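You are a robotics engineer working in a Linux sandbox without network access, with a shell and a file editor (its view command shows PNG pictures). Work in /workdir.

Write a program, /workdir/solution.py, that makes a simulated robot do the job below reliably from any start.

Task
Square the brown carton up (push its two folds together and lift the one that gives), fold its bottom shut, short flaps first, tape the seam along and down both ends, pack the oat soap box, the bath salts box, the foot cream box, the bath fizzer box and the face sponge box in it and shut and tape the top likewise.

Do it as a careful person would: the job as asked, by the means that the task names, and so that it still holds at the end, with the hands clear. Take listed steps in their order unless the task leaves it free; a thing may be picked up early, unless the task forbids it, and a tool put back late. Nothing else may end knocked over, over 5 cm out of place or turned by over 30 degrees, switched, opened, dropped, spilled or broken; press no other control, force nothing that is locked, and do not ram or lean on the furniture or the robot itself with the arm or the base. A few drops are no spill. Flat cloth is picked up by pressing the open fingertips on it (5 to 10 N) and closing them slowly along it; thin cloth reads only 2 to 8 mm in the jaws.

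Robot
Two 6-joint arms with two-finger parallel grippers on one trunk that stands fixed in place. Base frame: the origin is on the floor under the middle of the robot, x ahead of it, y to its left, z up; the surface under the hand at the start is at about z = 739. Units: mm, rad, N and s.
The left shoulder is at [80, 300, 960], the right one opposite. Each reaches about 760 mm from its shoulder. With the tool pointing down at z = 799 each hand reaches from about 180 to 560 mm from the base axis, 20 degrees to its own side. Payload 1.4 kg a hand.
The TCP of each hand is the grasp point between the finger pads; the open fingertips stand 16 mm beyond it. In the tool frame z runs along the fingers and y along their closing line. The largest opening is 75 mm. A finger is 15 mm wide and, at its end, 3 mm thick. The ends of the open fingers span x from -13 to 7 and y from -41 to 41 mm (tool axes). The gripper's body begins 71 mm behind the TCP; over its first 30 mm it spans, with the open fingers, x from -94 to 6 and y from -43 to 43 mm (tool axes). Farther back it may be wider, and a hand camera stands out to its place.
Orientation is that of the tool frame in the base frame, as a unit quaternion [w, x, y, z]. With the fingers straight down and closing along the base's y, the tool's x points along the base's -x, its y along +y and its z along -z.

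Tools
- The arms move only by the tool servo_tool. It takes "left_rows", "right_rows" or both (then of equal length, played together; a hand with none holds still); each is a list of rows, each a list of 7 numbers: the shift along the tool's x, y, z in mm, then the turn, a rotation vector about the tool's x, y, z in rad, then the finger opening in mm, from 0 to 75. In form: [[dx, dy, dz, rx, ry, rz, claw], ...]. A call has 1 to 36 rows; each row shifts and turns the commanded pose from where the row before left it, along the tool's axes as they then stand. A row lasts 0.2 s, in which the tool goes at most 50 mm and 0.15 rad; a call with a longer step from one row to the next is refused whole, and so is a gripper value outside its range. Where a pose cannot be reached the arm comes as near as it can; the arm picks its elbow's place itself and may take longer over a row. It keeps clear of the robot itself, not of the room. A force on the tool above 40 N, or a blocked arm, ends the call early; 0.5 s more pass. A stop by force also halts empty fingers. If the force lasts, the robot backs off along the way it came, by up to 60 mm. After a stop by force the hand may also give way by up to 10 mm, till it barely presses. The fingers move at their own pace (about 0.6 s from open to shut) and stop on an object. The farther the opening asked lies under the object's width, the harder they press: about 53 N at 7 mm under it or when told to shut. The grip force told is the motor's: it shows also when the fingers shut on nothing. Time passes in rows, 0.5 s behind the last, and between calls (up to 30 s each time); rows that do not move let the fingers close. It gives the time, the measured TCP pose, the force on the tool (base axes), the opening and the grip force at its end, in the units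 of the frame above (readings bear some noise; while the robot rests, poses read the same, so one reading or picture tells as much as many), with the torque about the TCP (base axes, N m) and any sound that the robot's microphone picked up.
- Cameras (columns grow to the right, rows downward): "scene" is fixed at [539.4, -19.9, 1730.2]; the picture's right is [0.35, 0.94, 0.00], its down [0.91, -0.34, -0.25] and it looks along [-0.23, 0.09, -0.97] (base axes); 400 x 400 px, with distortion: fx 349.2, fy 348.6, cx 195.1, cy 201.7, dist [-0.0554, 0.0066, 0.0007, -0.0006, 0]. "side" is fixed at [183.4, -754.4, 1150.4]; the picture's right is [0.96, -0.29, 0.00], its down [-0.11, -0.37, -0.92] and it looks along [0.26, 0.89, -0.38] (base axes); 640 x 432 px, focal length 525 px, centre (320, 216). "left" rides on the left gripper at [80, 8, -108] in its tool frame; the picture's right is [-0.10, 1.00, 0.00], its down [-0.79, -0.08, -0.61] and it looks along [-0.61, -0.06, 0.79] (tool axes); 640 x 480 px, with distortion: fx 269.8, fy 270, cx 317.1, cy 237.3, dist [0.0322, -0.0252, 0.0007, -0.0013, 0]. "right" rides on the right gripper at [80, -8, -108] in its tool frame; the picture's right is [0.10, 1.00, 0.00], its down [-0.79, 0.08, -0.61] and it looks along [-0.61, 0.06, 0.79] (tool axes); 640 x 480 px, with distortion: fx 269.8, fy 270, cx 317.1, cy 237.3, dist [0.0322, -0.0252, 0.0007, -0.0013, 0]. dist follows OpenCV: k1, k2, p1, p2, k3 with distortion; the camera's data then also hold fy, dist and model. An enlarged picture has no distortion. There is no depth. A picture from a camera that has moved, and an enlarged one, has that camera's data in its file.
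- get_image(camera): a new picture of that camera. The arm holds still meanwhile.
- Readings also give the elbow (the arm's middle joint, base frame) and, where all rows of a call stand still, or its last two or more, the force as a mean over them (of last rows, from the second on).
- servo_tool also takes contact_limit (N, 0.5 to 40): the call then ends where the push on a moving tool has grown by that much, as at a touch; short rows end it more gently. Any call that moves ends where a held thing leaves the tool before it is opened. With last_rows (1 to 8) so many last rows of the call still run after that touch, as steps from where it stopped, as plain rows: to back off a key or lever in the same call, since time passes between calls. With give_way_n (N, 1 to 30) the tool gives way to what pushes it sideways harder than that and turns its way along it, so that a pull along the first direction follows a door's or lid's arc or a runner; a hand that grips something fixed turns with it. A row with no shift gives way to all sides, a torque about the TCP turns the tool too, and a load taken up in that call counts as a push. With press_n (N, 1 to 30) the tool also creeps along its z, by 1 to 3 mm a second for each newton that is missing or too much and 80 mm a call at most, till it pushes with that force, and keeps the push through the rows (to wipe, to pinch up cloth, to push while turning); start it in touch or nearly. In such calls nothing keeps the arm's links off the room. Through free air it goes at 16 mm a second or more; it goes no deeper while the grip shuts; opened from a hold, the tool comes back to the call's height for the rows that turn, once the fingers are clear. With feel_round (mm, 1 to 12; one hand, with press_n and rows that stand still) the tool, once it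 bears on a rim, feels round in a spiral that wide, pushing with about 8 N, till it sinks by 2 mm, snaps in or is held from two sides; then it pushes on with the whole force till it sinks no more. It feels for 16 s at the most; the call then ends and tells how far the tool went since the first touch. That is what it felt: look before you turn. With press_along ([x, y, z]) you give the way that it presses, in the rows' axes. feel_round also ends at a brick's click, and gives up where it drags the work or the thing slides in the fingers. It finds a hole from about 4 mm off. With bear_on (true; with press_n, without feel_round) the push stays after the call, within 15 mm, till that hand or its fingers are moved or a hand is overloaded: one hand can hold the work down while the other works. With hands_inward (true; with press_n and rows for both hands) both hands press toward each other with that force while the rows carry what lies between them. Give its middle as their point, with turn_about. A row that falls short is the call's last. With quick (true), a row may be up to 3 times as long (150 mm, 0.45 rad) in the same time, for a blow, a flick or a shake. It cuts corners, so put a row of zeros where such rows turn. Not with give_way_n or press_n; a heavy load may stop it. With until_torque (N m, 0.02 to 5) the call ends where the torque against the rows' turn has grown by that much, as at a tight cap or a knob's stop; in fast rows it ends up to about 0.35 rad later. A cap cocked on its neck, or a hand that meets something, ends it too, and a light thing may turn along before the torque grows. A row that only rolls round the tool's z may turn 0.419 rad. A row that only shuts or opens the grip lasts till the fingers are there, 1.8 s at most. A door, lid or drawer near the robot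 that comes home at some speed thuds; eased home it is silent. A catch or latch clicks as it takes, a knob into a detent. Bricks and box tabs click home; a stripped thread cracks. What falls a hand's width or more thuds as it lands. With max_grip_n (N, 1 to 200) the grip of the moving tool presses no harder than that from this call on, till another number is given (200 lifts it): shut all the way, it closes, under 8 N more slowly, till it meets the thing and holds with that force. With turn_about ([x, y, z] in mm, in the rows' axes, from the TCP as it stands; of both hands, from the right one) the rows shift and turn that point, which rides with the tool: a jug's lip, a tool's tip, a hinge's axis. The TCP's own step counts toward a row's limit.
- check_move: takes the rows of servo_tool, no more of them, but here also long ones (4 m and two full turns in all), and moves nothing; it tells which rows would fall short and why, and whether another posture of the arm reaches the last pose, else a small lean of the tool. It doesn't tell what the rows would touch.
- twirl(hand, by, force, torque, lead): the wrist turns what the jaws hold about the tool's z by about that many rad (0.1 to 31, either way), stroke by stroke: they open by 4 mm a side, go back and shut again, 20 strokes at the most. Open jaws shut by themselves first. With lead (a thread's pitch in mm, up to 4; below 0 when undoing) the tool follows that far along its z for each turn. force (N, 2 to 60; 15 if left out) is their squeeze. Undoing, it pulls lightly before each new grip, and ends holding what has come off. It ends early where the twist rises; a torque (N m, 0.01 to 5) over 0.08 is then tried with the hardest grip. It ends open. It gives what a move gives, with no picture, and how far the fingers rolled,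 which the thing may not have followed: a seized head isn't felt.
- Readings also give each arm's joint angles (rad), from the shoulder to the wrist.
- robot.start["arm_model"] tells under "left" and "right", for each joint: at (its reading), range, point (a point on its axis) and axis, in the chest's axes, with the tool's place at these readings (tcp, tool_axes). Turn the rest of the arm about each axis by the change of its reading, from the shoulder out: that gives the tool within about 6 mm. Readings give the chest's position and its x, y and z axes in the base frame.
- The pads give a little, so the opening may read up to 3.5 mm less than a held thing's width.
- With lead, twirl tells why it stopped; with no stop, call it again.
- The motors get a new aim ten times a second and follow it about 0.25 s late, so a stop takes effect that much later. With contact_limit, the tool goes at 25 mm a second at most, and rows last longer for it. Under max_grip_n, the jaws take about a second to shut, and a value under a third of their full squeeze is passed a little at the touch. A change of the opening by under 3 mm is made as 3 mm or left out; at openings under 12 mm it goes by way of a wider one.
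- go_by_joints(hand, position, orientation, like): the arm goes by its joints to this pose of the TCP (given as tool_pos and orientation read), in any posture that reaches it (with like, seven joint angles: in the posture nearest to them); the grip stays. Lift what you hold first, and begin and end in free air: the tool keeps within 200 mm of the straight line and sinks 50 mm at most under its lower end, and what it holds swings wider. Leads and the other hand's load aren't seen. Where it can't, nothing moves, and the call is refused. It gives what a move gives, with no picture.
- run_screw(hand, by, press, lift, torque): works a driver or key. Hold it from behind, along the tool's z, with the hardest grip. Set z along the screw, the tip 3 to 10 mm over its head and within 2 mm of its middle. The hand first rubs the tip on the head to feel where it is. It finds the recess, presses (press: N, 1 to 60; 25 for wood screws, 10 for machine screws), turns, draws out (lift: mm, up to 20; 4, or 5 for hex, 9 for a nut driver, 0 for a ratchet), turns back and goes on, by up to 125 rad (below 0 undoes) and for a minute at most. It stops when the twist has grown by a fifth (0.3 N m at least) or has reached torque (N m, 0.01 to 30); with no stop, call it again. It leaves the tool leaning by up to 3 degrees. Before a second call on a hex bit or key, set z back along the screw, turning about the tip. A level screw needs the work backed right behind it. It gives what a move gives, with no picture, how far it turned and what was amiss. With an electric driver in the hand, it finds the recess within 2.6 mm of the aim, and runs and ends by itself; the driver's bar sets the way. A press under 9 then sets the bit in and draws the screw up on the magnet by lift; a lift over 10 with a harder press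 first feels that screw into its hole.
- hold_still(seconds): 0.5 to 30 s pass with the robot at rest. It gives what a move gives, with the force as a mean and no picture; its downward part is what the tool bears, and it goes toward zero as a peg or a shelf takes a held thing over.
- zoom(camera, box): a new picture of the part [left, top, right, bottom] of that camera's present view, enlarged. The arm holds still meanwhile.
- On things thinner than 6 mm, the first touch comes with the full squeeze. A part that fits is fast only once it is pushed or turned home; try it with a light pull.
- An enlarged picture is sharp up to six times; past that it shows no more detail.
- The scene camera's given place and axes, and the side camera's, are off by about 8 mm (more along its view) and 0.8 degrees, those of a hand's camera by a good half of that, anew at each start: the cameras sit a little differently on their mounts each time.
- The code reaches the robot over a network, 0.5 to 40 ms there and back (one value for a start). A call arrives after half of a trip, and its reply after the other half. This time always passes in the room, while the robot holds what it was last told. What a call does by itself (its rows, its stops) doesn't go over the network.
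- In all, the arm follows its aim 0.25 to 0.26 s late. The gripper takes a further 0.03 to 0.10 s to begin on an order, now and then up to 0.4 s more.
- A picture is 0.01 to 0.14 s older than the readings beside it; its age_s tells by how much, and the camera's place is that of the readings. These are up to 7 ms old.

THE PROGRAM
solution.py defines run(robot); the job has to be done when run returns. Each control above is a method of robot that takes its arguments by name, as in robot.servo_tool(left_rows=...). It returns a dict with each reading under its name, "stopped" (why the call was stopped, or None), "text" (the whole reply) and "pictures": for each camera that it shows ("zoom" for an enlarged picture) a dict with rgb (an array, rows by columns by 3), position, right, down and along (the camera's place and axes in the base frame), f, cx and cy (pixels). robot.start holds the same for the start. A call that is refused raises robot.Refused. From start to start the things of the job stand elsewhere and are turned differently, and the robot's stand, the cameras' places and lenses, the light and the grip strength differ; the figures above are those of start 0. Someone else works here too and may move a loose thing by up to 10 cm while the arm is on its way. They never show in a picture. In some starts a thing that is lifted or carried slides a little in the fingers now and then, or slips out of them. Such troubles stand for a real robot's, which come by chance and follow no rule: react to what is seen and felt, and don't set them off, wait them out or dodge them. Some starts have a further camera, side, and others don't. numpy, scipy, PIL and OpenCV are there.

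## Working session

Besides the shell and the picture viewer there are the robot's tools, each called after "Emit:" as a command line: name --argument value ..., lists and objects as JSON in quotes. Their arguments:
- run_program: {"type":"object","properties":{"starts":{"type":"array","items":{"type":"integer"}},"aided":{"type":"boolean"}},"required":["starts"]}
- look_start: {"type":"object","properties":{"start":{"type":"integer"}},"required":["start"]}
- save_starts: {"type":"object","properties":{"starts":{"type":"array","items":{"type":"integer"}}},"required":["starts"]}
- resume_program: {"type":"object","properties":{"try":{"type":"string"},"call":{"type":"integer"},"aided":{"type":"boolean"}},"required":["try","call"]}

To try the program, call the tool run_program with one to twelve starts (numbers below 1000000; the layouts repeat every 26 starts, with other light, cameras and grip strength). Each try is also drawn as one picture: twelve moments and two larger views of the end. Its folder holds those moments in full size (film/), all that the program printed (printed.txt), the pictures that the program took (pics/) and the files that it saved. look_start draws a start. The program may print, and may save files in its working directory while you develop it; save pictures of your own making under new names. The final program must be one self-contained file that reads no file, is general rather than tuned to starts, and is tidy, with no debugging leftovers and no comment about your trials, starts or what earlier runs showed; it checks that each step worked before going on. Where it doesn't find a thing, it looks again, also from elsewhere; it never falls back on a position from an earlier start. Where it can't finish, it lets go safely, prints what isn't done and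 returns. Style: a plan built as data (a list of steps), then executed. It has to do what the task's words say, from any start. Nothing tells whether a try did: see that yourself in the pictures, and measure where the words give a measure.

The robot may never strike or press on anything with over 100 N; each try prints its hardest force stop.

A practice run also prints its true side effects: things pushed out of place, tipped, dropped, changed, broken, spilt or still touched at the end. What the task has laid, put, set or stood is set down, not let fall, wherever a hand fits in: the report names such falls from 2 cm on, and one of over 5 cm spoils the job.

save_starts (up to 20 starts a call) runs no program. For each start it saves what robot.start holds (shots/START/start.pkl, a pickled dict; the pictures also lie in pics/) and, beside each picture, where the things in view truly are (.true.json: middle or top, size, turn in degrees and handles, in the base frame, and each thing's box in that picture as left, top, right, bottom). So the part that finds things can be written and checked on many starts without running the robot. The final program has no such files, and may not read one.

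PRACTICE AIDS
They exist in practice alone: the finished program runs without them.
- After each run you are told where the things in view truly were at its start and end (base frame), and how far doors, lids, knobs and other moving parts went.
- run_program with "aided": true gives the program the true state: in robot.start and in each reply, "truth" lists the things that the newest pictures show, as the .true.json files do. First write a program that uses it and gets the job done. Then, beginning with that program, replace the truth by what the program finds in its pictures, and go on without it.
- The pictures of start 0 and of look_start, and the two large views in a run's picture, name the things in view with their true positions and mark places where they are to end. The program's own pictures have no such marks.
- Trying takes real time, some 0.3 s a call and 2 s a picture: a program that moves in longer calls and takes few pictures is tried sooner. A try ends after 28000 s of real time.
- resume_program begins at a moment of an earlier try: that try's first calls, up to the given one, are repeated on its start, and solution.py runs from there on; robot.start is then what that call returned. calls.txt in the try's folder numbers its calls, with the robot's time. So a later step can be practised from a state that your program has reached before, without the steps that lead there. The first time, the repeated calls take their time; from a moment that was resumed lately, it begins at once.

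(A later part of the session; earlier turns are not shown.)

```bash
cd /workdir && cat src/d_find.py
```

```text
from c_vision import *

# ---------------------------------------------------------------- finding things

Tint = namedtuple("Tint", "red blue width")
Tint.__doc__ = "The logarithms of red and of blue over green, and how far the hue may stray."
Gift = namedtuple("Gift", "size tint")
WOOD, RED = Tint(0.3, -0.55, 0.13), Tint(1.15, -0.15, 0.35)
GIFTS = {"oat soap box": Gift(vec(82, 52, 32), Tint(0.2, -0.85, 0.12)),
         "bath salts box": Gift(vec(90, 50, 38), Tint(-0.85, 0.0, 0.18)),
         "foot cream box": Gift(vec(115, 36, 32), Tint(0.36, 0.56, 0.2)),
         "bath fizzer box": Gift(vec(50, 50, 40), Tint(0.64, -0.64, 0.13)),
         "face sponge box": Gift(vec(55, 45, 30), Tint(-0.46, -0.48, 0.2))}
HUB, HANDLE = vec(-105, 60, 26), vec(-230, 33, 0)


def tones(view):
    return np.log(cv2.GaussianBlur(view.rgb.astype(np.float32), None, 0.8) + 4)


@functools.lru_cache(maxsize=32)
def likeness(view, tint):
    """How near each pixel is to a tint, with the picture's colour cast judged by the wood."""
    red, green, blue = cv2.split(tones(view))
    colour = red - green + 1j * (blue - green)
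    wood, wanted = complex(*WOOD[:2]), complex(*tint[:2])
    woody = colour[np.abs(colour / wood - 1) < 0.4] / wood
    if len(woody) > colour.size / 10:
        colour -= 1j * wood * np.median(woody.imag)
    share = colour / wanted
    apart = ((share.real - 1) / 0.5) ** 2 + (share.imag * abs(wanted) / tint.width) ** 2
    return 1 / (1 + apart ** 3)


def consensus(views, tint, points):
    """The mean likeness of the points to a tint, and the number of views that show them."""
    seen = np.array([view.sees(points) for view in views])
    like = np.array([sample(likeness(view, tint), view.pixels(points)) for view in views])
    return (like * seen).sum(0) / np.maximum(seen.sum(0), 1), seen.sum(0)


def level(x, y, z, yaw):
    return Pose((x, y, z), turn(UP, yaw))


@functools.lru_cache(maxsize=None)
def rim(*half):
    """The ends of short stretches along the edges of a block."""
    ends = []
    for axis in np.flatnonzero(half):
        count = math.ceil(half[axis] / 13)
        step = np.eye(3)[axis] * half[axis] / count
        places = [np.unique([-h, h]) for h in half]
        places[axis] = step[axis] * np.arange(1 - count, count, 2)
        ends += [(p - step, p + step) for p in itertools.product(*places)]
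    return np.array(ends)


def stretches(blocks):
    return np.vstack([block.pose @ rim(*block.half) for block in blocks])


def in_sight(view, points, blocks):
    free = view.sees(points)
    for block in blocks:
        eye, way = block.pose.inverse() @ view.pose.p, (points - view.pose.p) @ block.pose.R + 1e-9
        half = np.maximum(block.half - 1, 0.01) * np.sign(way)
        enter, leave = ((-half - eye) / way).max(-1), ((half - eye) / way).min(-1)
        free &= (enter > leave) | (leave < 0) | ((1 - enter) * norm(way) < 3)
    return free


class Tracer:
    """Lays the edges of blocks over those in some views."""

    def __init__(self, views, tint=None, screens=()):
        self.views, self.screens, self.fields = views, list(screens), []
        for view in views:
            if tint:
                image = cv2.morphologyEx(likeness(view, tint), cv2.MORPH_CLOSE, np.ones((5, 5)))
                image = cv2.GaussianBlur(image, None, 1)[..., None] / 3
            else:
                image = tones(view) / 1.7
            down, right = np.gradient(image, axis=(0, 1))
            doubled = np.square(right + 1j * down).sum(-1)
            slope = np.sqrt(np.abs(doubled)).astype(np.float32) + 1e-6
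            field = doubled / slope / np.hypot(cv2.dilate(slope, np.ones((5, 5))), 0.025)
            self.fields.append(np.dstack([field.real, field.imag]).astype(np.float32))

    def shown(self, blocks):
        """Each view, its edge field, its pixels to a mm, and the stretches that it shows."""
        ends = stretches(blocks)
        for view, field in zip(self.views, self.fields):
            chosen = in_sight(view, ends.mean(1), blocks + self.screens) & view.sees(ends).all(1)
            chosen &= norm(np.diff(view.pixels(ends), axis=1))[:, 0] > 3
            if chosen.any():
                yield view, field, view.focal[0] / norm(ends.mean((0, 1)) - view.pose.p), chosen

    @staticmethod
    def response(field, ends, count):
        """How much of an edge runs between each two pixels."""
        a, b = ends[..., 0, :], ends[..., 1, :]
        x, y = np.moveaxis(unit(b - a + 1e-6), -1, 0)
        mean = sum(sample(field, a + (b - a) * (k + 0.5) / count) for k in range(count)) / count
        return mean[..., 0] * (y * y - x * x) - mean[..., 1] * 2 * x * y

    def search(self, shape, pose, reach, yaws, step=6, keep=3):
        """The best few poses within reach of a guess, for shape(pose)."""
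        shifts = ground((-reach, -reach), (reach + 1, reach + 1), 0, step)
        scores, blurred = np.zeros((len(yaws), *shifts.shape[:2])), {}
        for score, yaw in zip(scores, yaws):
            blocks = shape(Pose(pose.p, turn(UP, yaw) @ pose.R))
            for view, field, scale, chosen in self.shown(blocks):
                if view not in blurred:
                    blur = 0.5 * step * scale
                    blurred[view] = math.hypot(blur, 1.3) * (cv2.GaussianBlur(field, None, blur)
                                                             - cv2.GaussianBlur(field, None, 4 * blur))
                ends = stretches(blocks)[chosen] + shifts[:, :, None, None]
                score += (self.response(blurred[view], view.pixels(ends), 2)
                          * view.sees(ends.mean(-2))).sum(-1)
        peaks = np.argwhere(scores == ndimage.maximum_filter(scores, 5))
        peaks = sorted(peaks, key=lambda k: -scores[tuple(k)])[:keep]
        return [Pose(pose.p + shifts[i, j], turn(UP, yaws[k]) @ pose.R) for k, i, j in peaks]

    def snap(self, blocks, reach):
        """For the stretches in each view, the nearest clear edge within so many mm."""
        ends = stretches(blocks)
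        for view, field, scale, chosen in self.shown(blocks):
            pixels = view.pixels(ends[chosen])
            normal = unit(pixels[:, 1] - pixels[:, 0])[:, ::-1] * (1, -1)
            offsets = np.linspace(-1, 1, 2 * int(2 * reach * scale) + 3)[:, None]
            moved = pixels + (offsets[..., None] * normal * reach * scale)[:, :, None]
            response = self.response(field, moved, 6)
            best = (response * (1 - 0.4 * offsets ** 2)).argmax(0), np.arange(len(pixels))
            yield view, chosen, moved[best].mean(1), normal / scale, np.maximum(response[best], 0)

    def support(self, blocks, part=slice(None)):
        """The clearness of the edges along all shown stretches of the blocks, or of a part of them."""
        owner = np.concatenate([np.full(len(rim(*b.half)), k) for k, b in enumerate(blocks)])
        wanted = np.isin(owner, np.arange(len(blocks))[part])
        return np.concatenate([[0]] + [clear[wanted[chosen]] for _, chosen, _, _, clear in self.snap(blocks, 3)])

    def refine(self, shape, spread, reaches=(8, 6, 4, 3)):
        """The numbers with which the edges of shape(numbers) fit best."""
        x = np.zeros(len(spread))
        for reach in reaches:
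            found = list(self.snap(shape(x), reach))

            def errors(x):
                middles = stretches(shape(x)).mean(1)
                return np.concatenate([[0]] + [((view.pixels(middles[chosen]) - at) * normal).sum(1)[clear > 0.25]
                                               for view, chosen, at, normal, clear in found])

            x = adjust(errors, vec(*spread), (reach, 0.7 * reach), x)
        return x

    def locate(self, shape, guess, reach, yaws, step=6):
        """The level pose near a guess that fits shape(pose) best, and its support."""
        found = []
        for rough in self.search(shape, guess, reach, yaws, step):
            def placed(x):
                return Pose(rough.p + (x[0], x[1], 0), turn(UP, x[2]) @ rough.R)
            found.append(placed(self.refine(lambda x: shape(placed(x)), (8, 8, 6))))
        best = max(found, key=lambda pose: self.support(shape(pose)).sum())
        return best, self.support(shape(best)).mean()


def solid(size):
    return lambda pose: [Block(pose, vec(*size) / 2)]


def gun_shape(gun):
    """The red parts of the tape gun: its handle and the rim of its hub."""
    hub = [Block(gun @ level(*HUB, a) @ Pose(34.5 * EX), 9 * EY) for a in range(0, 360, 30)]
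    return [Block(gun @ Pose(HANDLE), vec(62, 9.7, 14.5))] + hub


def find_table(views, z):
    """The least rectangle round all wood that is seen at a height."""
    points = ground((0, -1000), (1100, 900), z, 5)
    like, seen = consensus(views, WOOD, points)
    labels, _ = ndimage.label(ndimage.binary_opening(like > 0.5, iterations=2))
    wood = points[labels == 1 + np.bincount(labels.ravel(), minlength=2)[1:].argmax()]
    if len(wood) < 4000:
        raise Failed("the table is not in sight")
    bare = points[(like < 0.3) & (seen > 0)]

    def bounds(yaw):
        R = turn(UP, yaw)
        low, high = np.percentile(wood @ R, (0.1, 99.9), axis=0)
        return Block(Pose(R @ (low + high) / 2 - 50 * UP, R), (high - low) / 2 + 50 * UP)

    def misfit(block):
        return (np.abs(block.pose.inverse() @ bare) < block.half)[:, :2].all(1).sum()

    return min(map(bounds, range(-40, 50)), key=misfit)


def spot(views, tint, area, height, size, but=None):
    """Where over an area most of a tint is seen at a height, and how much."""
    points = area.pose @ ground(-area.half, area.half, area.half[2] + height, 5)
    like = ndimage.uniform_filter(consensus(views, tint, points)[0], int(size / 5))
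    if but is not None:
        like[norm(points - but) < 100] = 0
    return points.reshape(-1, 3)[like.argmax()], like.max()


def find_gift(views, area, gift, roll):
    place, amount = spot(views, gift.tint, area, 7 + gift.size[2] / 2, 30, but=roll)
    if amount > 0.3:
        pose, support = Tracer(views, gift.tint).locate(solid(gift.size), Pose(place), 42, range(0, 180, 10))
        return pose if support > 0.25 else None


def find_gun(views, table):
    place, amount = spot(views, RED, table, 35 + HUB[2], 55)
    if amount > 0.4:
        hub, support = Tracer(views, RED).locate(lambda hub: gun_shape(hub @ Pose(-HUB)), Pose(place),
                                                 12, range(-180, 180, 3))
        return hub @ Pose(-HUB) if support > 0.25 else None


def find_tray(views, size, guess):
    pose, _ = Tracer(views, WOOD).locate(solid(size), guess, 48, range(0, 180, 4))
    return solid(size)(pose)[0]


def find_leaflet(views, table):
    sheet = solid((298, 420, 0))
    guess = table.pose @ Pose(table.half * (-1, 1, 1) + (500, -550, 130), turn(EY, -60))
    for reach, swing in ((80, 12), (200, 40)):
        pose, support = Tracer(views).locate(sheet, guess, reach, range(-swing, swing + 1, 4), 10)
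        if support > 0.55:
            break
    return Block(pose, vec(150, 212, 3))


def find_flat(views, guess, reach):
    tracer = Tracer(views)
    for reach, swing in ((reach, reach // 12 * 4), (200, 60)):
        pose, support = tracer.locate(flat_shape, guess, reach, range(-swing, swing + 1, 4), 8)
        if support > 0.45 and tracer.support(flat_shape(pose), [1, 2]).mean() > 0.4:
            return pose


def flat_shape(flat):
    """The flat carton and the two slots between its upper flaps."""
    slots = [Block(flat @ Pose((-35, s * 88, 4)), 37 * EY) for s in (-1, 1)]
    return [Block(flat, vec(186, 126, 4))] + slots


class Carton(namedtuple("Carton", "pose flaps below skew", defaults=((0,) * 4, 0, 0))):
    """The squared carton. Its x runs along the long walls, its z to the end that is worked on.

    The flaps there go round from +x (short, long, short, long), in degrees inward;
    below is the angle of those at the other end, and skew how far it is from square.
    """

    @property
    def top(self):
        return self.pose @ Pose(51 * UP)

    def bounds(self):
        low, high = 54 if self.below else 126, 54 + 72 * cos(min(90, *np.abs(self.flaps)))
        return Block(self.pose @ Pose(UP * (high - low) / 2), vec(116, 80, (high + low) / 2))

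    def panels(self):
        """Four walls, four flaps at the end that is worked on, four at the other."""
        short = turn(UP, -self.skew)
        sides = [Pose(112 * EX, short), level(*short @ EY * 77, 90)]
        sides = [self.pose @ level(0, 0, 0, yaw) @ side for yaw in (0, 180) for side in sides]
        halves = [vec(0, 77, 47), vec(0, 112, 51)] * 2
        panels = list(map(Block, sides, halves))
        for s, angles in ((1, self.flaps), (-1, [self.below] * 4)):
            for side, half, angle in zip(sides, halves, angles):
                hinge = side @ Pose(s * half[2] * UP, turn(EY, -s * angle))
                panels.append(Block(hinge @ Pose(s * 37.5 * UP), vec(0, half[1] - 3, 37.5)))
        return panels
```

```bash
cd /workdir && cat src/e_paths.py
```

```text
from d_find import *

# ---------------------------------------------------------------- paths of the hands
# Each function gives {hand: [aims]}; the first aim of a path is clear of the work.


def tip_aim(frame, point, R, grip=0, force=ZERO, near=()):
    """An aim for the fingertips, with place, axes and force given in a frame."""
    return Aim(frame @ tip_at(vec(*point), R), grip, frame.R @ force, near)


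def leaning(hand, point, lean):
    """Tool axes that point down and lean away from the hand's shoulder."""
    return turn(UP, heading(point - SHOULDER * (1, SIDE[hand], 1))) @ turn(EY, -lean) @ DOWN


def sliding(body, goal, hand, point, out, force, lean, tilt):
    """One of two fingertips that move a block between them; it bears on a point of a side."""
    def aim(at, gap, lift, push):
        normal = at.R @ out
        R = turn(np.cross(UP, normal), tilt) @ leaning(hand, at @ point, lean)
        return Aim(tip_at(at @ point + gap * normal + lift * UP, R), 0, -push * normal, [Block(at, body.half)])

    course = [(body.pose, 30, 50, 0), (body.pose, 12, 0, 0)]
    course += [(body.pose.toward(goal, t), 0, 0, force) for t in np.linspace(0, 1, 5)]
    return {hand: [aim(*step) for step in course + [(goal, 12, 0, 0), (goal, 30, 50, 0)]]}


def squaring(flat, lean, ahead, along):
    """Down beside both folds, into them, up with the right one, and on till the carton is square."""
    table = flat @ Pose((-75, along, -7))
    paths = {}
    for h, s in SIDE.items():
        def aim(point, force=ZERO, ahead=ahead):
            return tip_aim(table, point, axes(vec(s * sin(lean), ahead, -cos(lean)), -EY), 0, force)

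        fold, down = vec(75 - 188 * s, 0, 2), -UP * (h == "left")
        paths[h] = [aim(fold + (-12 * s, 0, 70)), aim(fold - 10 * s * EX, -2 * UP),
                    aim(fold, 4 * s * EX + 2 * down), aim(fold, 17 * s * EX + 3 * down)]
        for angle, force in ((10, 17), (22, 17), (35, 17), (50, 11), (70, 8), (90, 7)):
            corner = vec(112 + 150 * cos(angle), 0, 4 + 150 * sin(angle))
            across = force * unit(corner + 110 * EX)
            paths[h].append(aim(fold, across[0] * EX + 2 * down) if h == "left"
                            else aim(corner, -across, ahead + angle / 400))
    return paths


def overbending(flat, square):
    """Press the raised corner on, far past square, so that the creases set."""
    def aim(angle, down, left, lift=0):
        shift = flat.R @ (150 * cos(angle), 0, 150 * sin(angle) - 150 + lift)
        return Aim(square.pose + shift, 0, -flat.R @ (left, 0, down))

    return {"right": [aim(92, 8, 3), aim(105, 10, 2.5), aim(120, 9, 2.5), aim(136, 8, 2.5),
                      *(aim(angle, 0, 0, 5) for angle in (135, 120, 105, 90)), aim(80, 0, 0, 45)]}


def flap_grasp(carton, side, bend, swing, flip):
    """The tool pose that holds a long flap by its faces."""
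    flap = carton @ Pose((0, 77 * side, 51), turn(EX, side * bend))
    z = turn(EY, swing) @ -UP
    return flap @ Pose(62 * UP, axes(z, flip * np.cross(z, EY)))


def standing(first, last, foot, hand, swing, flip):
    """Take the upper long flap of the lying carton and tip it up about its far foot edge."""
    def aim(pose, bend, grip):
        return Aim(flap_grasp(pose, -1, bend, swing, flip), grip)

    before = aim(first + -15 * UP, -22, 70)._replace(near=Carton(first + -15 * UP, (0, 0, 0, -22)).panels()[4:8])
    edge = Pose((0, 79, -foot))
    path = [Aim(before.pose + first.R @ (0, -17, 42), 70), before, aim(first, -22, 20), aim(first, -22, 0)]
    for t in np.linspace(0, 1, 7)[1:]:
        place = (first @ edge).toward(last @ edge, min(1, 1.5 * t)).p
        path.append(aim(Pose(place, first.toward(last, t).R) @ edge.inverse(), max(-22, 44 * t - 44), 0))
    return {hand: path + [Aim(path[-1].pose, 40), Aim(path[-1].pose.back(55), 40)]}


def short_folding(carton, hand, ahead, twist):
    """The slanted back of the fingers starts a short flap; their tips then press it far in."""
    s, path, near = SIDE[hand], [], Carton(carton.pose).panels()[5:8:2]
    for angle in (-10, 0, 15, 30, 45, 60, 80, 100, 120, 140):
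        lean = np.interp(angle, (15, 75), (5 - abs(twist) / 10, 36))
        z = np.tan(np.radians([-s * lean, -np.interp(angle, (30, 100), (ahead, 0)), -45]))
        R = turn(UP, twist) @ axes(z, s * EX)
        hinge, back = vec(110 * s, 0, -4), R @ (-sin(42), 0, -cos(42))
        out, normal = vec(-s * sin(angle), 0, cos(angle)), vec(s * cos(angle), 0, sin(angle))
        point = hinge + np.interp(angle, (30, 60), (50, 55)) * out + 2 * normal
        if back @ normal < 0:
            point = hinge + 75 * out + 2 * normal - np.interp(angle, (0, 30), (36, 26)) * back
            normal = unit((s * back[2], 0, -s * back[0]))
        path.append(tip_aim(carton.top, point + 4 * normal, R, 0, -normal * np.clip(angle / 5, 0, 6), near))
    return {hand: [Aim(path[0].pose + carton.pose.R @ (40 * s, 0, 25), 0)] + path}


def roof_slope(R):
    """The angle from upright of the shut fingers' side that faces -x."""
    corners = np.array([(x, y, -87) for x in (-78, 6) for y in (-18, 18)]) @ R.T
    return np.degrees(np.arctan2(-corners[:, 0], corners[:, 2])).max()


ROOFS = [(R, roof_slope(R)) for R in TURNS if 56 < roof_slope(R) < 68]


def long_folding(carton, side, hand, roof):
    """Fold one long flap in under the sloping side of the fingers."""
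    R, slope = roof
    hinge = carton.top @ level(0, 77 * side, 0, 90 * side)
    yields = 85 if carton.flaps[2 + side] > 30 else 0
    other = carton.top @ Pose((0, -77 * side, 0), turn(EX, -side * yields)) @ Pose(37 * UP)
    near = [Block(other, vec(112, 2, 38)), Block(carton.pose, vec(114, 79, 47))]

    def aim(angle, force):
        out, face = vec(-sin(angle), 0, cos(angle)), max(angle, slope)
        point, normal = 45 * out, vec(cos(face), 0, sin(face))
        if angle < slope:
            point = 75 * out + np.interp(angle, (0, 55), (20, 30)) * vec(sin(slope), 0, -cos(slope))
        return tip_aim(hinge, point + 5 * normal, R, 0, -force * unit(normal + 0.7 * UP),
                       near if angle < 80 else ())

    path = [aim(*step) for step in ((0, 0), (15, 10), (35, 9), (55, 10), (70, 13), (88, 14), (60, 0))]
    return {hand: [Aim(path[0].pose + 60 * UP, 0), *path, Aim(path[-1].pose + hinge.R @ (25, 0, 70), 0)]}


def holding(top, lean, middle=0):
    """One open finger on each long flap presses both shut."""
    R = axes(vec(-sin(lean), 0, -cos(lean)), EX)
    course = ((1, 100, 75, 0), (1, 66, 75, 0), (1, 45, 75, 3), (0.5, 25, 65, 8), (0, 4, 50, 17))
    return {"left": [tip_aim(top, (55, share * middle, z), R, grip, -force * UP)
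                     for share, z, grip, force in course]}


def steadying(top, along, R):
    """The left fingertips press on the far edge of the shut carton, beside the gun's way."""
    near = [Block(top @ Pose(-51 * UP), vec(114, 79, 52))]
    course = (((along, -105, 50), 0), ((along, -56, 20), 0), ((along, -56, 5), 15))
    return {"left": [tip_aim(top, point, R, 0, -force * UP, near) for point, force in course]}


GUN_BALLS = np.array([(0, 0, z, 13) for z in (-18, 0, 18)] + [(-12, 22, z, 10) for z in (-18, 18)]
                     + [(HUB[0] + 29 * cos(a), HUB[1] + 29 * sin(a), 0, 28) for a in range(0, 360, 45)]
                     + [(-45, 12, 0, 26)] + [(x, HANDLE[1], 0, 17) for x in range(-170, -290, -28)], float)


def gun_grasp(lean, flip):
    return Pose((-202 - 9 * flip, HANDLE[1], 0), axes(vec(sin(lean), 0, -cos(lean)), -flip * EX))


TAPING_GRASP = gun_grasp(8, -1)


def gun_load(grasp):
    gun = grasp.inverse()
    return Load(np.column_stack([gun @ GUN_BALLS[:, :3], GUN_BALLS[:, 3]]), 4.6, gun @ (-125, 45, -3), gun.p)


Stroke = namedtuple("Stroke", "first last normal")
Stroke.__doc__ = "A run of the roller's middle between two (x, z, lean of the gun) over a face of the carton."
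STRIP = [Stroke((-126, -58, 5), (-126, -6, 5), -EX), Stroke((-102, 15, 5), (-10, 15, 5), UP),
         Stroke((-18, 15, 5), (103, 15, 56), UP), Stroke((126, -9, 56), (126, -58, 56), EX)]
TEAR = (150, 45, 56)


def gun_aim(top, place, force=ZERO):
    x, z, lean = place
    gun = Pose((x, 0, z), axes(EY, vec(-sin(lean), 0, -cos(lean))))
    return Aim(top @ gun @ TAPING_GRASP, 0, top.R @ force)


def tipping(first, last, lean, ahead):
    """Two fingertips on the end walls carry the upturned carton over its far foot edge onto its side."""
    edge, paths = Pose((0, -79, -126)), {}
    for h, s in SIDE.items():
        def aim(t, gap, force, down=0, lift=0):
            upright = (first @ edge).toward(last @ edge @ Pose(ZERO, turn(EX, -90)), min(1, 3 * t))
            point = (Pose(ZERO, turn(EX, 90 * t)) @ edge.inverse()) @ (s * (116 + gap), 43, 33)
            R = axes(vec(-s * sin(lean), -ahead, -cos(lean)), EY)
            return tip_aim(upright, point + lift * UP, R, 0, vec(-s * force, 0, -down))

        paths[h] = [aim(0, 40, 0, 0, 20), aim(0, 8, 0)]
        paths[h] += [aim(t, 0, 6, np.interp(t, (0.25, 0.4), (-0.4, 0.5))) for t in np.linspace(0, 1, 10)]
        paths[h] += [aim(1, 8, 0), aim(1, 40, 0, 0, 20)]
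    return paths
```

```bash
cd /workdir && cat src/f_job.py
```

```text
from e_paths import *

# ---------------------------------------------------------------- the job

SURVEY = [(-0.03, 0.13, 2.53, -0.35, 1.13, 1.62), (-0.01, 0.46, 1.95, 0.53, 0.68, 1.43),
          (1.0, 0.56, 0.96, 1.33, 1.82, 1.69), (0.84, 0.83, 0.83, 1.18, 1.72, -0.83),
          (0.89, -0.08, 2.62, 0, 2.41, -1.8), (0.24, 0.25, 1.26, 1.36, 1.21, -1.45)]
EASY = 0.25
MOVES = sorted((0.08 * any((x, y, yaw)) + math.hypot(x, y, 2 * yaw) / 3000, x, y, yaw)
               for x in range(-180, 181, 30) for y in range(-240, 241, 40) for yaw in range(-80, 81, 8))
SWINGS = sorted(range(-72, 73, 12), key=abs)
Ways = namedtuple("Ways", "make options load", defaults=(NO_LOAD,))
Ways.__doc__ = "The paths make(*option) that would do a thing, with this load in the right hand."


def ways(make, *choices, load=NO_LOAD):
    return Ways(make, list(itertools.product(*choices)), load)


class Job:
    def __init__(self, robot):
        self.rig = Rig(robot)
        self.eyes = Eyes(self.rig)
        self.table = self.height = self.flat = self.carton = self.gun = self.gun_home = None
        self.gifts = {}

    def note(self, *what, **how):  # DEV
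        pass  # DEV

    # ------------------------------------------------------------ looking

    def survey(self):
        rig, eyes, height = self.rig, self.eyes, 739
        rig.blocks = {"table": Block(Pose((900, 0, 750)), vec(750, 1200, 80)),
                      "leaflet": Block(Pose((800, 0, 850)), vec(240, 900, 400)),
                      "wall": Block(Pose((400, 580, 1000)), vec(900, 200, 900))}
        rig.park("right", "left")
        views = [eyes.look("scene", vec(520, y, height), 560) for y in (-330, 0, 330)]
        more = []
        for h, target in (("left", vec(500, 330, height)), ("right", vec(430, -520, height))):
            for q in SURVEY:
                rig.travel(h, Aim(tool_pose(h, q), 75))
                more.append(eyes.look(h))
            eyes.peer(h, target, 390)
            views.append(eyes.look(h))
            rig.park(h)
            views.append(eyes.look(h))
        self.height = eyes.calibrate(views + more, height)[0]
        self.note("survey", views=views + more)  # DEV
        self.table = table = find_table(views + more, self.height)
        rig.blocks = {"table": table, "leaflet": find_leaflet(views, table),
                      "wall": Block(table.pose @ Pose((0, table.half[1] + 200, 0)), vec(1500, 200, 1500))}
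        self.see_gun(views)
        self.gun_home = self.gun
        for name in GIFTS:
            self.see_gift(name, views)
        gifts = np.mean([pose.p for pose in self.gifts.values()], 0)
        for name, size, (x, y, _) in (("gift tray", (190, 280, 12), gifts),
                                      ("tape tray", (170, 335, 12), self.gun @ (-140, 50, 0))):
            rig.blocks[name] = find_tray(views, size, Pose((x, y, self.height + 6)))
        x, y, _ = (gifts + self.gun @ HANDLE) / 2
        self.flat = level(x, y, self.height + 7, heading(self.gun @ HUB - gifts))
        self.see_flat(views)

    def see_gun(self, views):
        self.gun = find_gun(views, self.table)
        self.mark_gun()

    def mark_gun(self):
        self.rig.blocks["gun"] = Block(self.gun @ Pose((-75, 51, 0)), vec(87, 64, 29))
        self.rig.blocks["handle"] = Block(self.gun @ Pose(HANDLE), vec(63, 11, 16))

    def see_gift(self, name, views):
        self.gifts[name] = find_gift(views, self.table, GIFTS[name], self.gun @ HUB)
        self.rig.blocks[name] = Block(self.gifts[name], GIFTS[name].size / 2)

    def see_flat(self, views=None):
        self.flat = find_flat(views or self.eyes.watch(self.flat.p, 500), self.flat, 120)
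        self.rig.blocks["carton"] = flat_shape(self.flat)[0]

    def expect(self, carton):
        self.carton = carton
        self.rig.blocks["carton"] = carton.bounds()

    # ------------------------------------------------------------ choosing

    def rate(self, ways, ignore=(), **limits):
        arm = self.rig.arms["right"]
        load, arm.load = arm.load, ways.load
        best = self.rig.best(ways.make, ways.options, ("carton", "other arm", *ignore), **limits)
        arm.load = load
        return best

    def choose(self, purpose, ways, ignore=()):
        ease, option, paths = self.rate(ways, ignore, least=-0.15, enough=EASY + 0.1)
        self.note(purpose, ease=ease, option=option)  # DEV
        if not paths:
            raise Failed("the arms have no room for " + purpose)
        return paths

    def room(self, block):
        """How far a block on the table is from the table's edge and from other things."""
        points = stretches([block]).mean(1)
        inside = (self.table.half - np.abs(self.table.pose.inverse() @ points))[:, :2].min()
        balls = np.column_stack([points, np.full(len(points), 8)])
        others = [b for name, b in self.rig.blocks.items() if name not in ("table", "carton")]
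        return min(inside, *(block_gap(balls, other) for other in others + ROBOT_BLOCKS))

    def station(self, pose, space, needs):
        """A pose near this one with room for space(pose), where all of needs(pose) can be done."""
        best, found = -0.3, pose
        for cost, x, y, yaw in MOVES:
            least = best + cost
            if least >= EASY:
                break
            at = Pose(pose.p + (x, y, 0), turn(UP, yaw) @ pose.R)
            ease = min(EASY, *(self.room(block) / 80 for block in space(at)))
            for need in needs(at) if ease > least else ():
                ease = min(ease, self.rate(need, ["table"], enough=ease, least=least)[0])
                if ease <= least:
                    break
            if ease > least:
                best, found = ease - cost, at
        self.note("station", ease=best, option=(*found.p[:2], heading(found.R[:, 0]), found is pose or norm(found.p - pose.p)))  # DEV
        return found, best

    def approach(self, paths):
        """Bring the hands to the first aims of their paths, and an idle one out of the way."""
        rig = self.rig
        for h in SIDE:
            if h not in paths and not rig.arms[h].load.weight:
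                rig.park(h)
        for h, path in paths.items():
            rig.travel(h, path[0])

    def follow(self, paths, first=1, last=None, **options):
        self.rig.move({h: path[first:last] for h, path in paths.items()}, **options)

    # ------------------------------------------------------------ squaring

    @staticmethod
    def squarings(flat):
        def whole(*option):
            paths = squaring(flat, *option)
            return {h: path[1:3] + path[6::3] for h, path in paths.items()}
        return ways(whole, (42, 36, 30), (0.2, 0, 0.4), (0, -20, 20))

    @staticmethod
    def reachings(lying):
        def reach(hand, swing, flip):
            pose = flap_grasp(lying.pose + -15 * UP, -1, -22, swing, flip)
            return {hand: [Aim(pose + lying.pose.R @ (0, -17, 42), 70), Aim(pose, 70)]}
        return Ways(reach, [(h, swing, 1 if swing > 0 else -1) for h in SIDE for swing in SWINGS])

    def slide(self, body, goal, grips, force):
        """Slide a block toward a goal by the best of some pairs of points; gives where it should be."""
        def rated(at, point, out):
            return [self.rate(ways(functools.partial(sliding, body, at, h, point + s * out * (body.half + 3),
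                                                     s * out, force), (10, 25, 40, 55), (0, 30, 45, 55)),
                              ["table"], enough=EASY + 0.1) for h, s in SIDE.items()]

        for share in (1, 0.6, 0.3):
            at = body.pose.toward(goal, share)
            left, right = max((rated(at, *grip) for grip in grips), key=lambda pair: min(pair[0][0], pair[1][0], EASY))
            self.note("slide", option=(share, left[:2], right[:2]))  # DEV
            if min(left[0], right[0]) > 0:
                paths = {**left[2], **right[2]}
                self.approach(paths)
                self.follow(paths, speed=12)
                return at
        raise Failed("the arms have no room for moving the carton")

    def slide_flat(self):
        goal, _ = self.station(self.flat, lambda at: [Block(at, vec(190, 100, 4)),
                                                   Block(at @ Pose((-150, 0, 45)), vec(80, 100, 5))],
                            lambda at: [self.squarings(at), self.reachings(squared(at))])
        if apart(goal, self.flat) < 1:
            return
        grips = [(along * np.cross(UP, out) - 4 * UP, out) for out in (-EX, EY, -EY) for along in (0, -50, 50, -95, 95)]
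        self.flat = self.slide(flat_shape(self.flat)[0], goal, grips, 5)
        self.see_flat()

    def square(self):
        rig, flat = self.rig, self.flat
        option = self.rate(self.squarings(flat), ["table"], enough=0.2)[1]
        paths = squaring(flat, *option)
        self.approach(paths)
        self.follow(paths, 1, 2, speed=10, rest=2)
        felt = {h: (rig.pose(h).p - paths[h][1].pose.p) * UP for h in SIDE}
        paths = {h: [aim._replace(pose=aim.pose + felt[h]) for aim in path] for h, path in paths.items()}
        self.note("touch", option=option)  # DEV

        def go(k, lift, force=1):
            left, right = paths["left"][k], paths["right"][k]
            rig.move({"left": left, "right": Aim(right.pose + lift * UP, 0, force * right.force)}, 8, rest=1)
            return norm(rig.pose("right") @ TIP - rig.pose("left") @ TIP)

        lift = 5.5
        for _ in range(6):
            go(1, lift, 0)
            lag = lift + (paths["right"][1].pose @ TIP - rig.pose("right") @ TIP)[2]
            go(1, lift + lag, 0)
            if go(2, lift + lag) < 350 or (shut := go(3, lift)) < 335:
                self.note("slipped", option=lift, snap=None)  # DEV
                go(1, 20, 0)
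                lift -= 2.5
                continue
            self.follow(paths, 4, 6, speed=8)
            self.note("open", option=(lift, lag, shut, go(6, 0)), snap=None)  # DEV
            if go(6, 0) < shut - 8:
                break
            go(3, lift)
            lift += 1.5
        else:
            go(1, 20, 0)
            raise Failed("the carton's folds do not give")
        self.follow(paths, 7, speed=10)
        self.note("square", snap=flat.p)  # DEV
        onward = overbending(flat, Aim(rig.pose("right")))
        self.follow(onward, 0, 1, speed=6, rest=1)
        rig.shift("left", flat.R @ (-20, 0, 20))
        rig.shift("left", flat.R @ (-110, -40, 130))
        self.follow(onward, 1, 4, speed=10)
        self.note("over", snap=flat.p)  # DEV
        rig.wait(8)
        self.follow(onward, 4, speed=12)
        self.expect(squared(flat))
        self.see_carton()

    # ------------------------------------------------------------ standing and folding

    @staticmethod
    def short_foldings(carton):
        return [ways(functools.partial(short_folding, carton, h), (0, 15, 30, 40), (0, -15, -30)) for h in SIDE]

    @staticmethod
    def long_foldings(carton, side):
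        return ways(functools.partial(long_folding, carton, side), SIDE, ROOFS)

    def stand(self):
        lying = self.carton
        foot = 54 if lying.below else 126
        edge = Pose((0, 79, -foot))
        upright = level(*(lying.pose @ edge.p)[:2], self.height, heading(lying.pose.R[:, 0])) @ edge.inverse()

        def standings(at):
            return ways(functools.partial(standing, lying.pose, at, foot), SIDE,
                        SWINGS, (1, -1))

        goal, _ = self.station(upright + (lying.pose.p - upright.p) * (1, 1, 0),
                               lambda at: [lying._replace(pose=at).bounds()],
                               lambda at: [*self.short_foldings(Carton(at)), standings(at)])
        paths = self.choose("standing the carton up", standings(goal))
        self.approach(paths)
        self.follow(paths, 1, 4, rest=2)
        self.note("grip", snap=lying.pose.p)  # DEV
        self.follow(paths, 4, -2, speed=18)
        self.follow(paths, -2, -1, rest=2)
        self.follow(paths, -1)
        self.expect(lying._replace(pose=goal))
        self.see_carton()

    def bring(self, needs):
        """Move the standing carton to where the hands can do what is needed."""
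        for _ in range(3):
            carton = self.carton
            goal, _ = self.station(carton.pose, lambda at: [carton._replace(pose=at).bounds()],
                                   lambda at: needs(carton._replace(pose=at)))
            if apart(goal, carton.pose) < 1:
                return
            body = Block(carton.pose, vec(113, 79, 126))
            at = self.slide(body, goal, [(vec(0, along, -22), EX) for along in (0, 45)], 12 if carton.below else 2 + carton.flaps[0] / 22)
            self.expect(carton._replace(pose=at))
            self.see_carton()

    def fold_short(self):
        self.bring(self.short_foldings)
        paths = {h: self.choose("a short flap", way)[h] for h, way in zip(SIDE, self.short_foldings(self.carton))}
        self.approach(paths)
        self.follow(paths, speed=10)
        self.note("in", snap=self.carton.pose.p)  # DEV
        self.rig.wait(15)
        self.rig.move({h: [Aim(aim.pose, 0) for aim in path[-2:3:-1]] for h, path in paths.items()}, 15)
        self.expect(self.carton._replace(flaps=(90, 0, 90, 0)))
        self.rig.move({h: Aim(arm.aim.pose + 45 * UP, 0) for h, arm in self.rig.arms.items()})
        self.see_carton()

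    @staticmethod
    def holdings(carton):
        right = [gun_aim(carton.top, place) for place in ((-156, -66, 5), *STRIP[1][:2])]
        return ways(lambda lean: {"right": right, "left": holding(carton.top, lean)["left"][::2]},
                    (35, 25, 45), load=gun_load(TAPING_GRASP))

    @staticmethod
    def steadyings(carton):
        right = [gun_aim(carton.top, place) for place in (*STRIP[2][:2], *STRIP[3][:2], TEAR)]

        def both(R, along):
            left = steadying(carton.top, along, R)["left"]
            return {"right": right, "left": left[:1] * 2 + left[2:] * 3}
        return [ways(lambda: {"right": right}, load=gun_load(TAPING_GRASP)),
                ways(both, INWARD, (50, 90), load=gun_load(TAPING_GRASP))]

    def closings(self, carton):
        alone, steadied = self.steadyings(carton)
        return [alone, self.holdings(carton), steadied, self.long_foldings(carton, 1),
                self.long_foldings(carton._replace(flaps=(90, 45, 90, 0)), -1)]

    def fold_long(self):
        self.bring(self.closings)
        for side in (1, -1):
            paths = self.choose("a long flap", self.long_foldings(self.carton, side))
            self.approach(paths)
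            self.follow(paths, 1, -1, speed=10)
            self.note("long", snap=self.carton.pose.p)  # DEV
            self.rig.wait(10)
            self.follow(paths, -1, speed=14)
            flaps = list(self.carton.flaps)
            flaps[2 - side] = 45
            self.expect(self.carton._replace(flaps=tuple(flaps)))
            self.see_carton()

    # ------------------------------------------------------------ taping

    def lift_gun(self, grasp):
        rig, pose = self.rig, self.gun @ grasp
        rig.travel("right", Aim(pose + 80 * UP, 60))
        rig.move({"right": [Aim(pose, 60), Aim(pose, 0)]}, 15, rest=3)
        self.note("on tray", views=[self.eyes.look("right")])  # DEV
        rig.arms["right"].load = gun_load(grasp)
        self.grasp = grasp
        del rig.blocks["gun"], rig.blocks["handle"]
        rig.shift("right", 60 * UP, speed=15)
        self.note("lifted", views=[self.eyes.look("right")])  # DEV

    def lay_gun(self, gun):
        rig, pose = self.rig, gun @ self.grasp
        rig.travel("right", Aim(pose + 55 * UP, 0))
        rig.move({"right": Aim(pose + 12 * UP, 0)}, 15)
        rig.arms["right"].load = NO_LOAD
        rig.move({"right": Aim(pose, 0)}, 4, rest=1)
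        rig.grip("right", 60)
        rig.shift("right", 90 * UP)
        self.gun = gun
        self.mark_gun()
        self.eyes.peer("right", gun @ (-150, 40, 0), 330)
        self.see_gun([self.eyes.look("right"), self.eyes.look("scene", gun @ (-150, 40, 0))])

    def turn_gun(self):
        """Lay the gun across its tray, where the wrist can take it the right way round."""
        def turned(yaw, shift):
            return self.gun_home @ Pose(HUB + (0, shift, 0), turn(UP, yaw)) @ Pose(-HUB)

        def both(yaw, shift, lean):
            poses = [self.gun @ gun_grasp(lean, 1), turned(yaw, shift) @ gun_grasp(lean, 1),
                     turned(yaw, shift) @ gun_grasp(8, -1)]
            return {"right": [Aim(pose + up * UP, 60) for pose in poses for up in (0, 80)]}

        ease, (yaw, shift, lean), _ = self.rate(ways(both, range(50, 131, 10), (-15,), (0, 15, 30)),
                                                ["gun", "handle", "table", "tape tray"], enough=EASY)
        self.note("turn gun", ease=ease, option=(yaw, lean))  # DEV
        self.lift_gun(gun_grasp(lean, 1))
        self.lay_gun(turned(yaw, shift))

    def hold(self):
        top = self.carton.top
        lean, = self.rate(self.holdings(self.carton), enough=EASY)[1]
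        hold = holding(top, lean, 37.5 * (sin(self.carton.flaps[3]) - sin(self.carton.flaps[1])))
        self.lift_gun(TAPING_GRASP)
        self.approach(hold)
        self.follow(hold, speed=10, rest=2)
        self.note("held", snap=top.p)  # DEV
        self.expect(self.carton._replace(flaps=(90,) * 4))
        self.see_carton([self.eyes.look("scene", top.p), self.eyes.look("left")])

    def roll(self, stroke):
        """Press the roller on and run it along a stroke, steering by where it has got to."""
        rig, top, normal = self.rig, self.carton.top, stroke.normal
        first, last, off = vec(*stroke.first), vec(*stroke.last), vec(normal[0], normal[2], 0)
        press, trim = 5.5 + 1.5 * normal[2], ZERO
        legs = np.linspace(first, last, 2 + int(norm((last - first)[:2]) / 22))
        o = []  # DEV
        for place, force in ((first + 10 * off, 0), (first, 1), *((leg, press) for leg in legs),
                             (last + 2 * off, 0), (last + 12 * off, 0)):
            aim, heard = gun_aim(top, place, -force * normal), len(rig.sounds)
            rig.move({"right": aim._replace(pose=aim.pose + top.R @ trim)}, 7, rest=1)
            roller = rig.arms["right"].load.contact
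            lag = (aim.pose @ roller - rig.pose("right") @ roller) @ top.R
            trim = np.clip(trim + 0.7 * (lag - normal * (lag @ normal) * (force > 0)), -20, 20)
            o.append("%d,%d,%d" % tuple(((place[0], 0, place[1]) - lag).round()) + "".join(w[0].upper() for w in rig.sounds[heard:]))  # DEV
        self.note("roll", option=o, views=[self.eyes.look("right")])  # DEV

    def tape(self):
        rig, top = self.rig, self.carton.top
        steady = steadying(top, *self.rate(self.steadyings(self.carton)[1], enough=EASY + 0.1)[1][::-1])
        rig.travel("right", gun_aim(top, (-156, -66, 5)))
        self.roll(STRIP[0])
        rig.move({"right": gun_aim(top, (-134, 24, 5))}, 10)
        self.note("wall1", snap=top.p)  # DEV
        self.roll(STRIP[1])
        self.note("half", snap=top.p)  # DEV
        rig.shift("left", 60 * UP, speed=12)
        rig.travel("left", steady["left"][0])
        self.roll(STRIP[2])
        rig.move({"right": gun_aim(top, (134, 24, 56))}, 10)
        self.follow(steady, speed=10, rest=1)
        self.note("steady", snap=top.p)  # DEV
        self.roll(STRIP[3])
        rig.move({"right": gun_aim(top, TEAR)}, 15)
        self.note("cut", snap=top.p)  # DEV
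        rig.move({"left": steady["left"][1::-1]}, 12)
        rig.park("left")
        self.lay_gun(self.gun)
        self.see_carton()


INWARD = [R for R in TURNS if R[1, 2] > 0.45 and R[2, 2] < -0.4]


def squared(flat):
    return Carton(flat @ Pose((-75, 0, 72), axes(-EY, -EX)))


def apart(a, b):
    """How far two poses lie apart, with a degree counted as 2 mm."""
    return norm(a.p - b.p) + 2 * np.degrees(norm(turn_vector(a.R.T @ b.R)))
```

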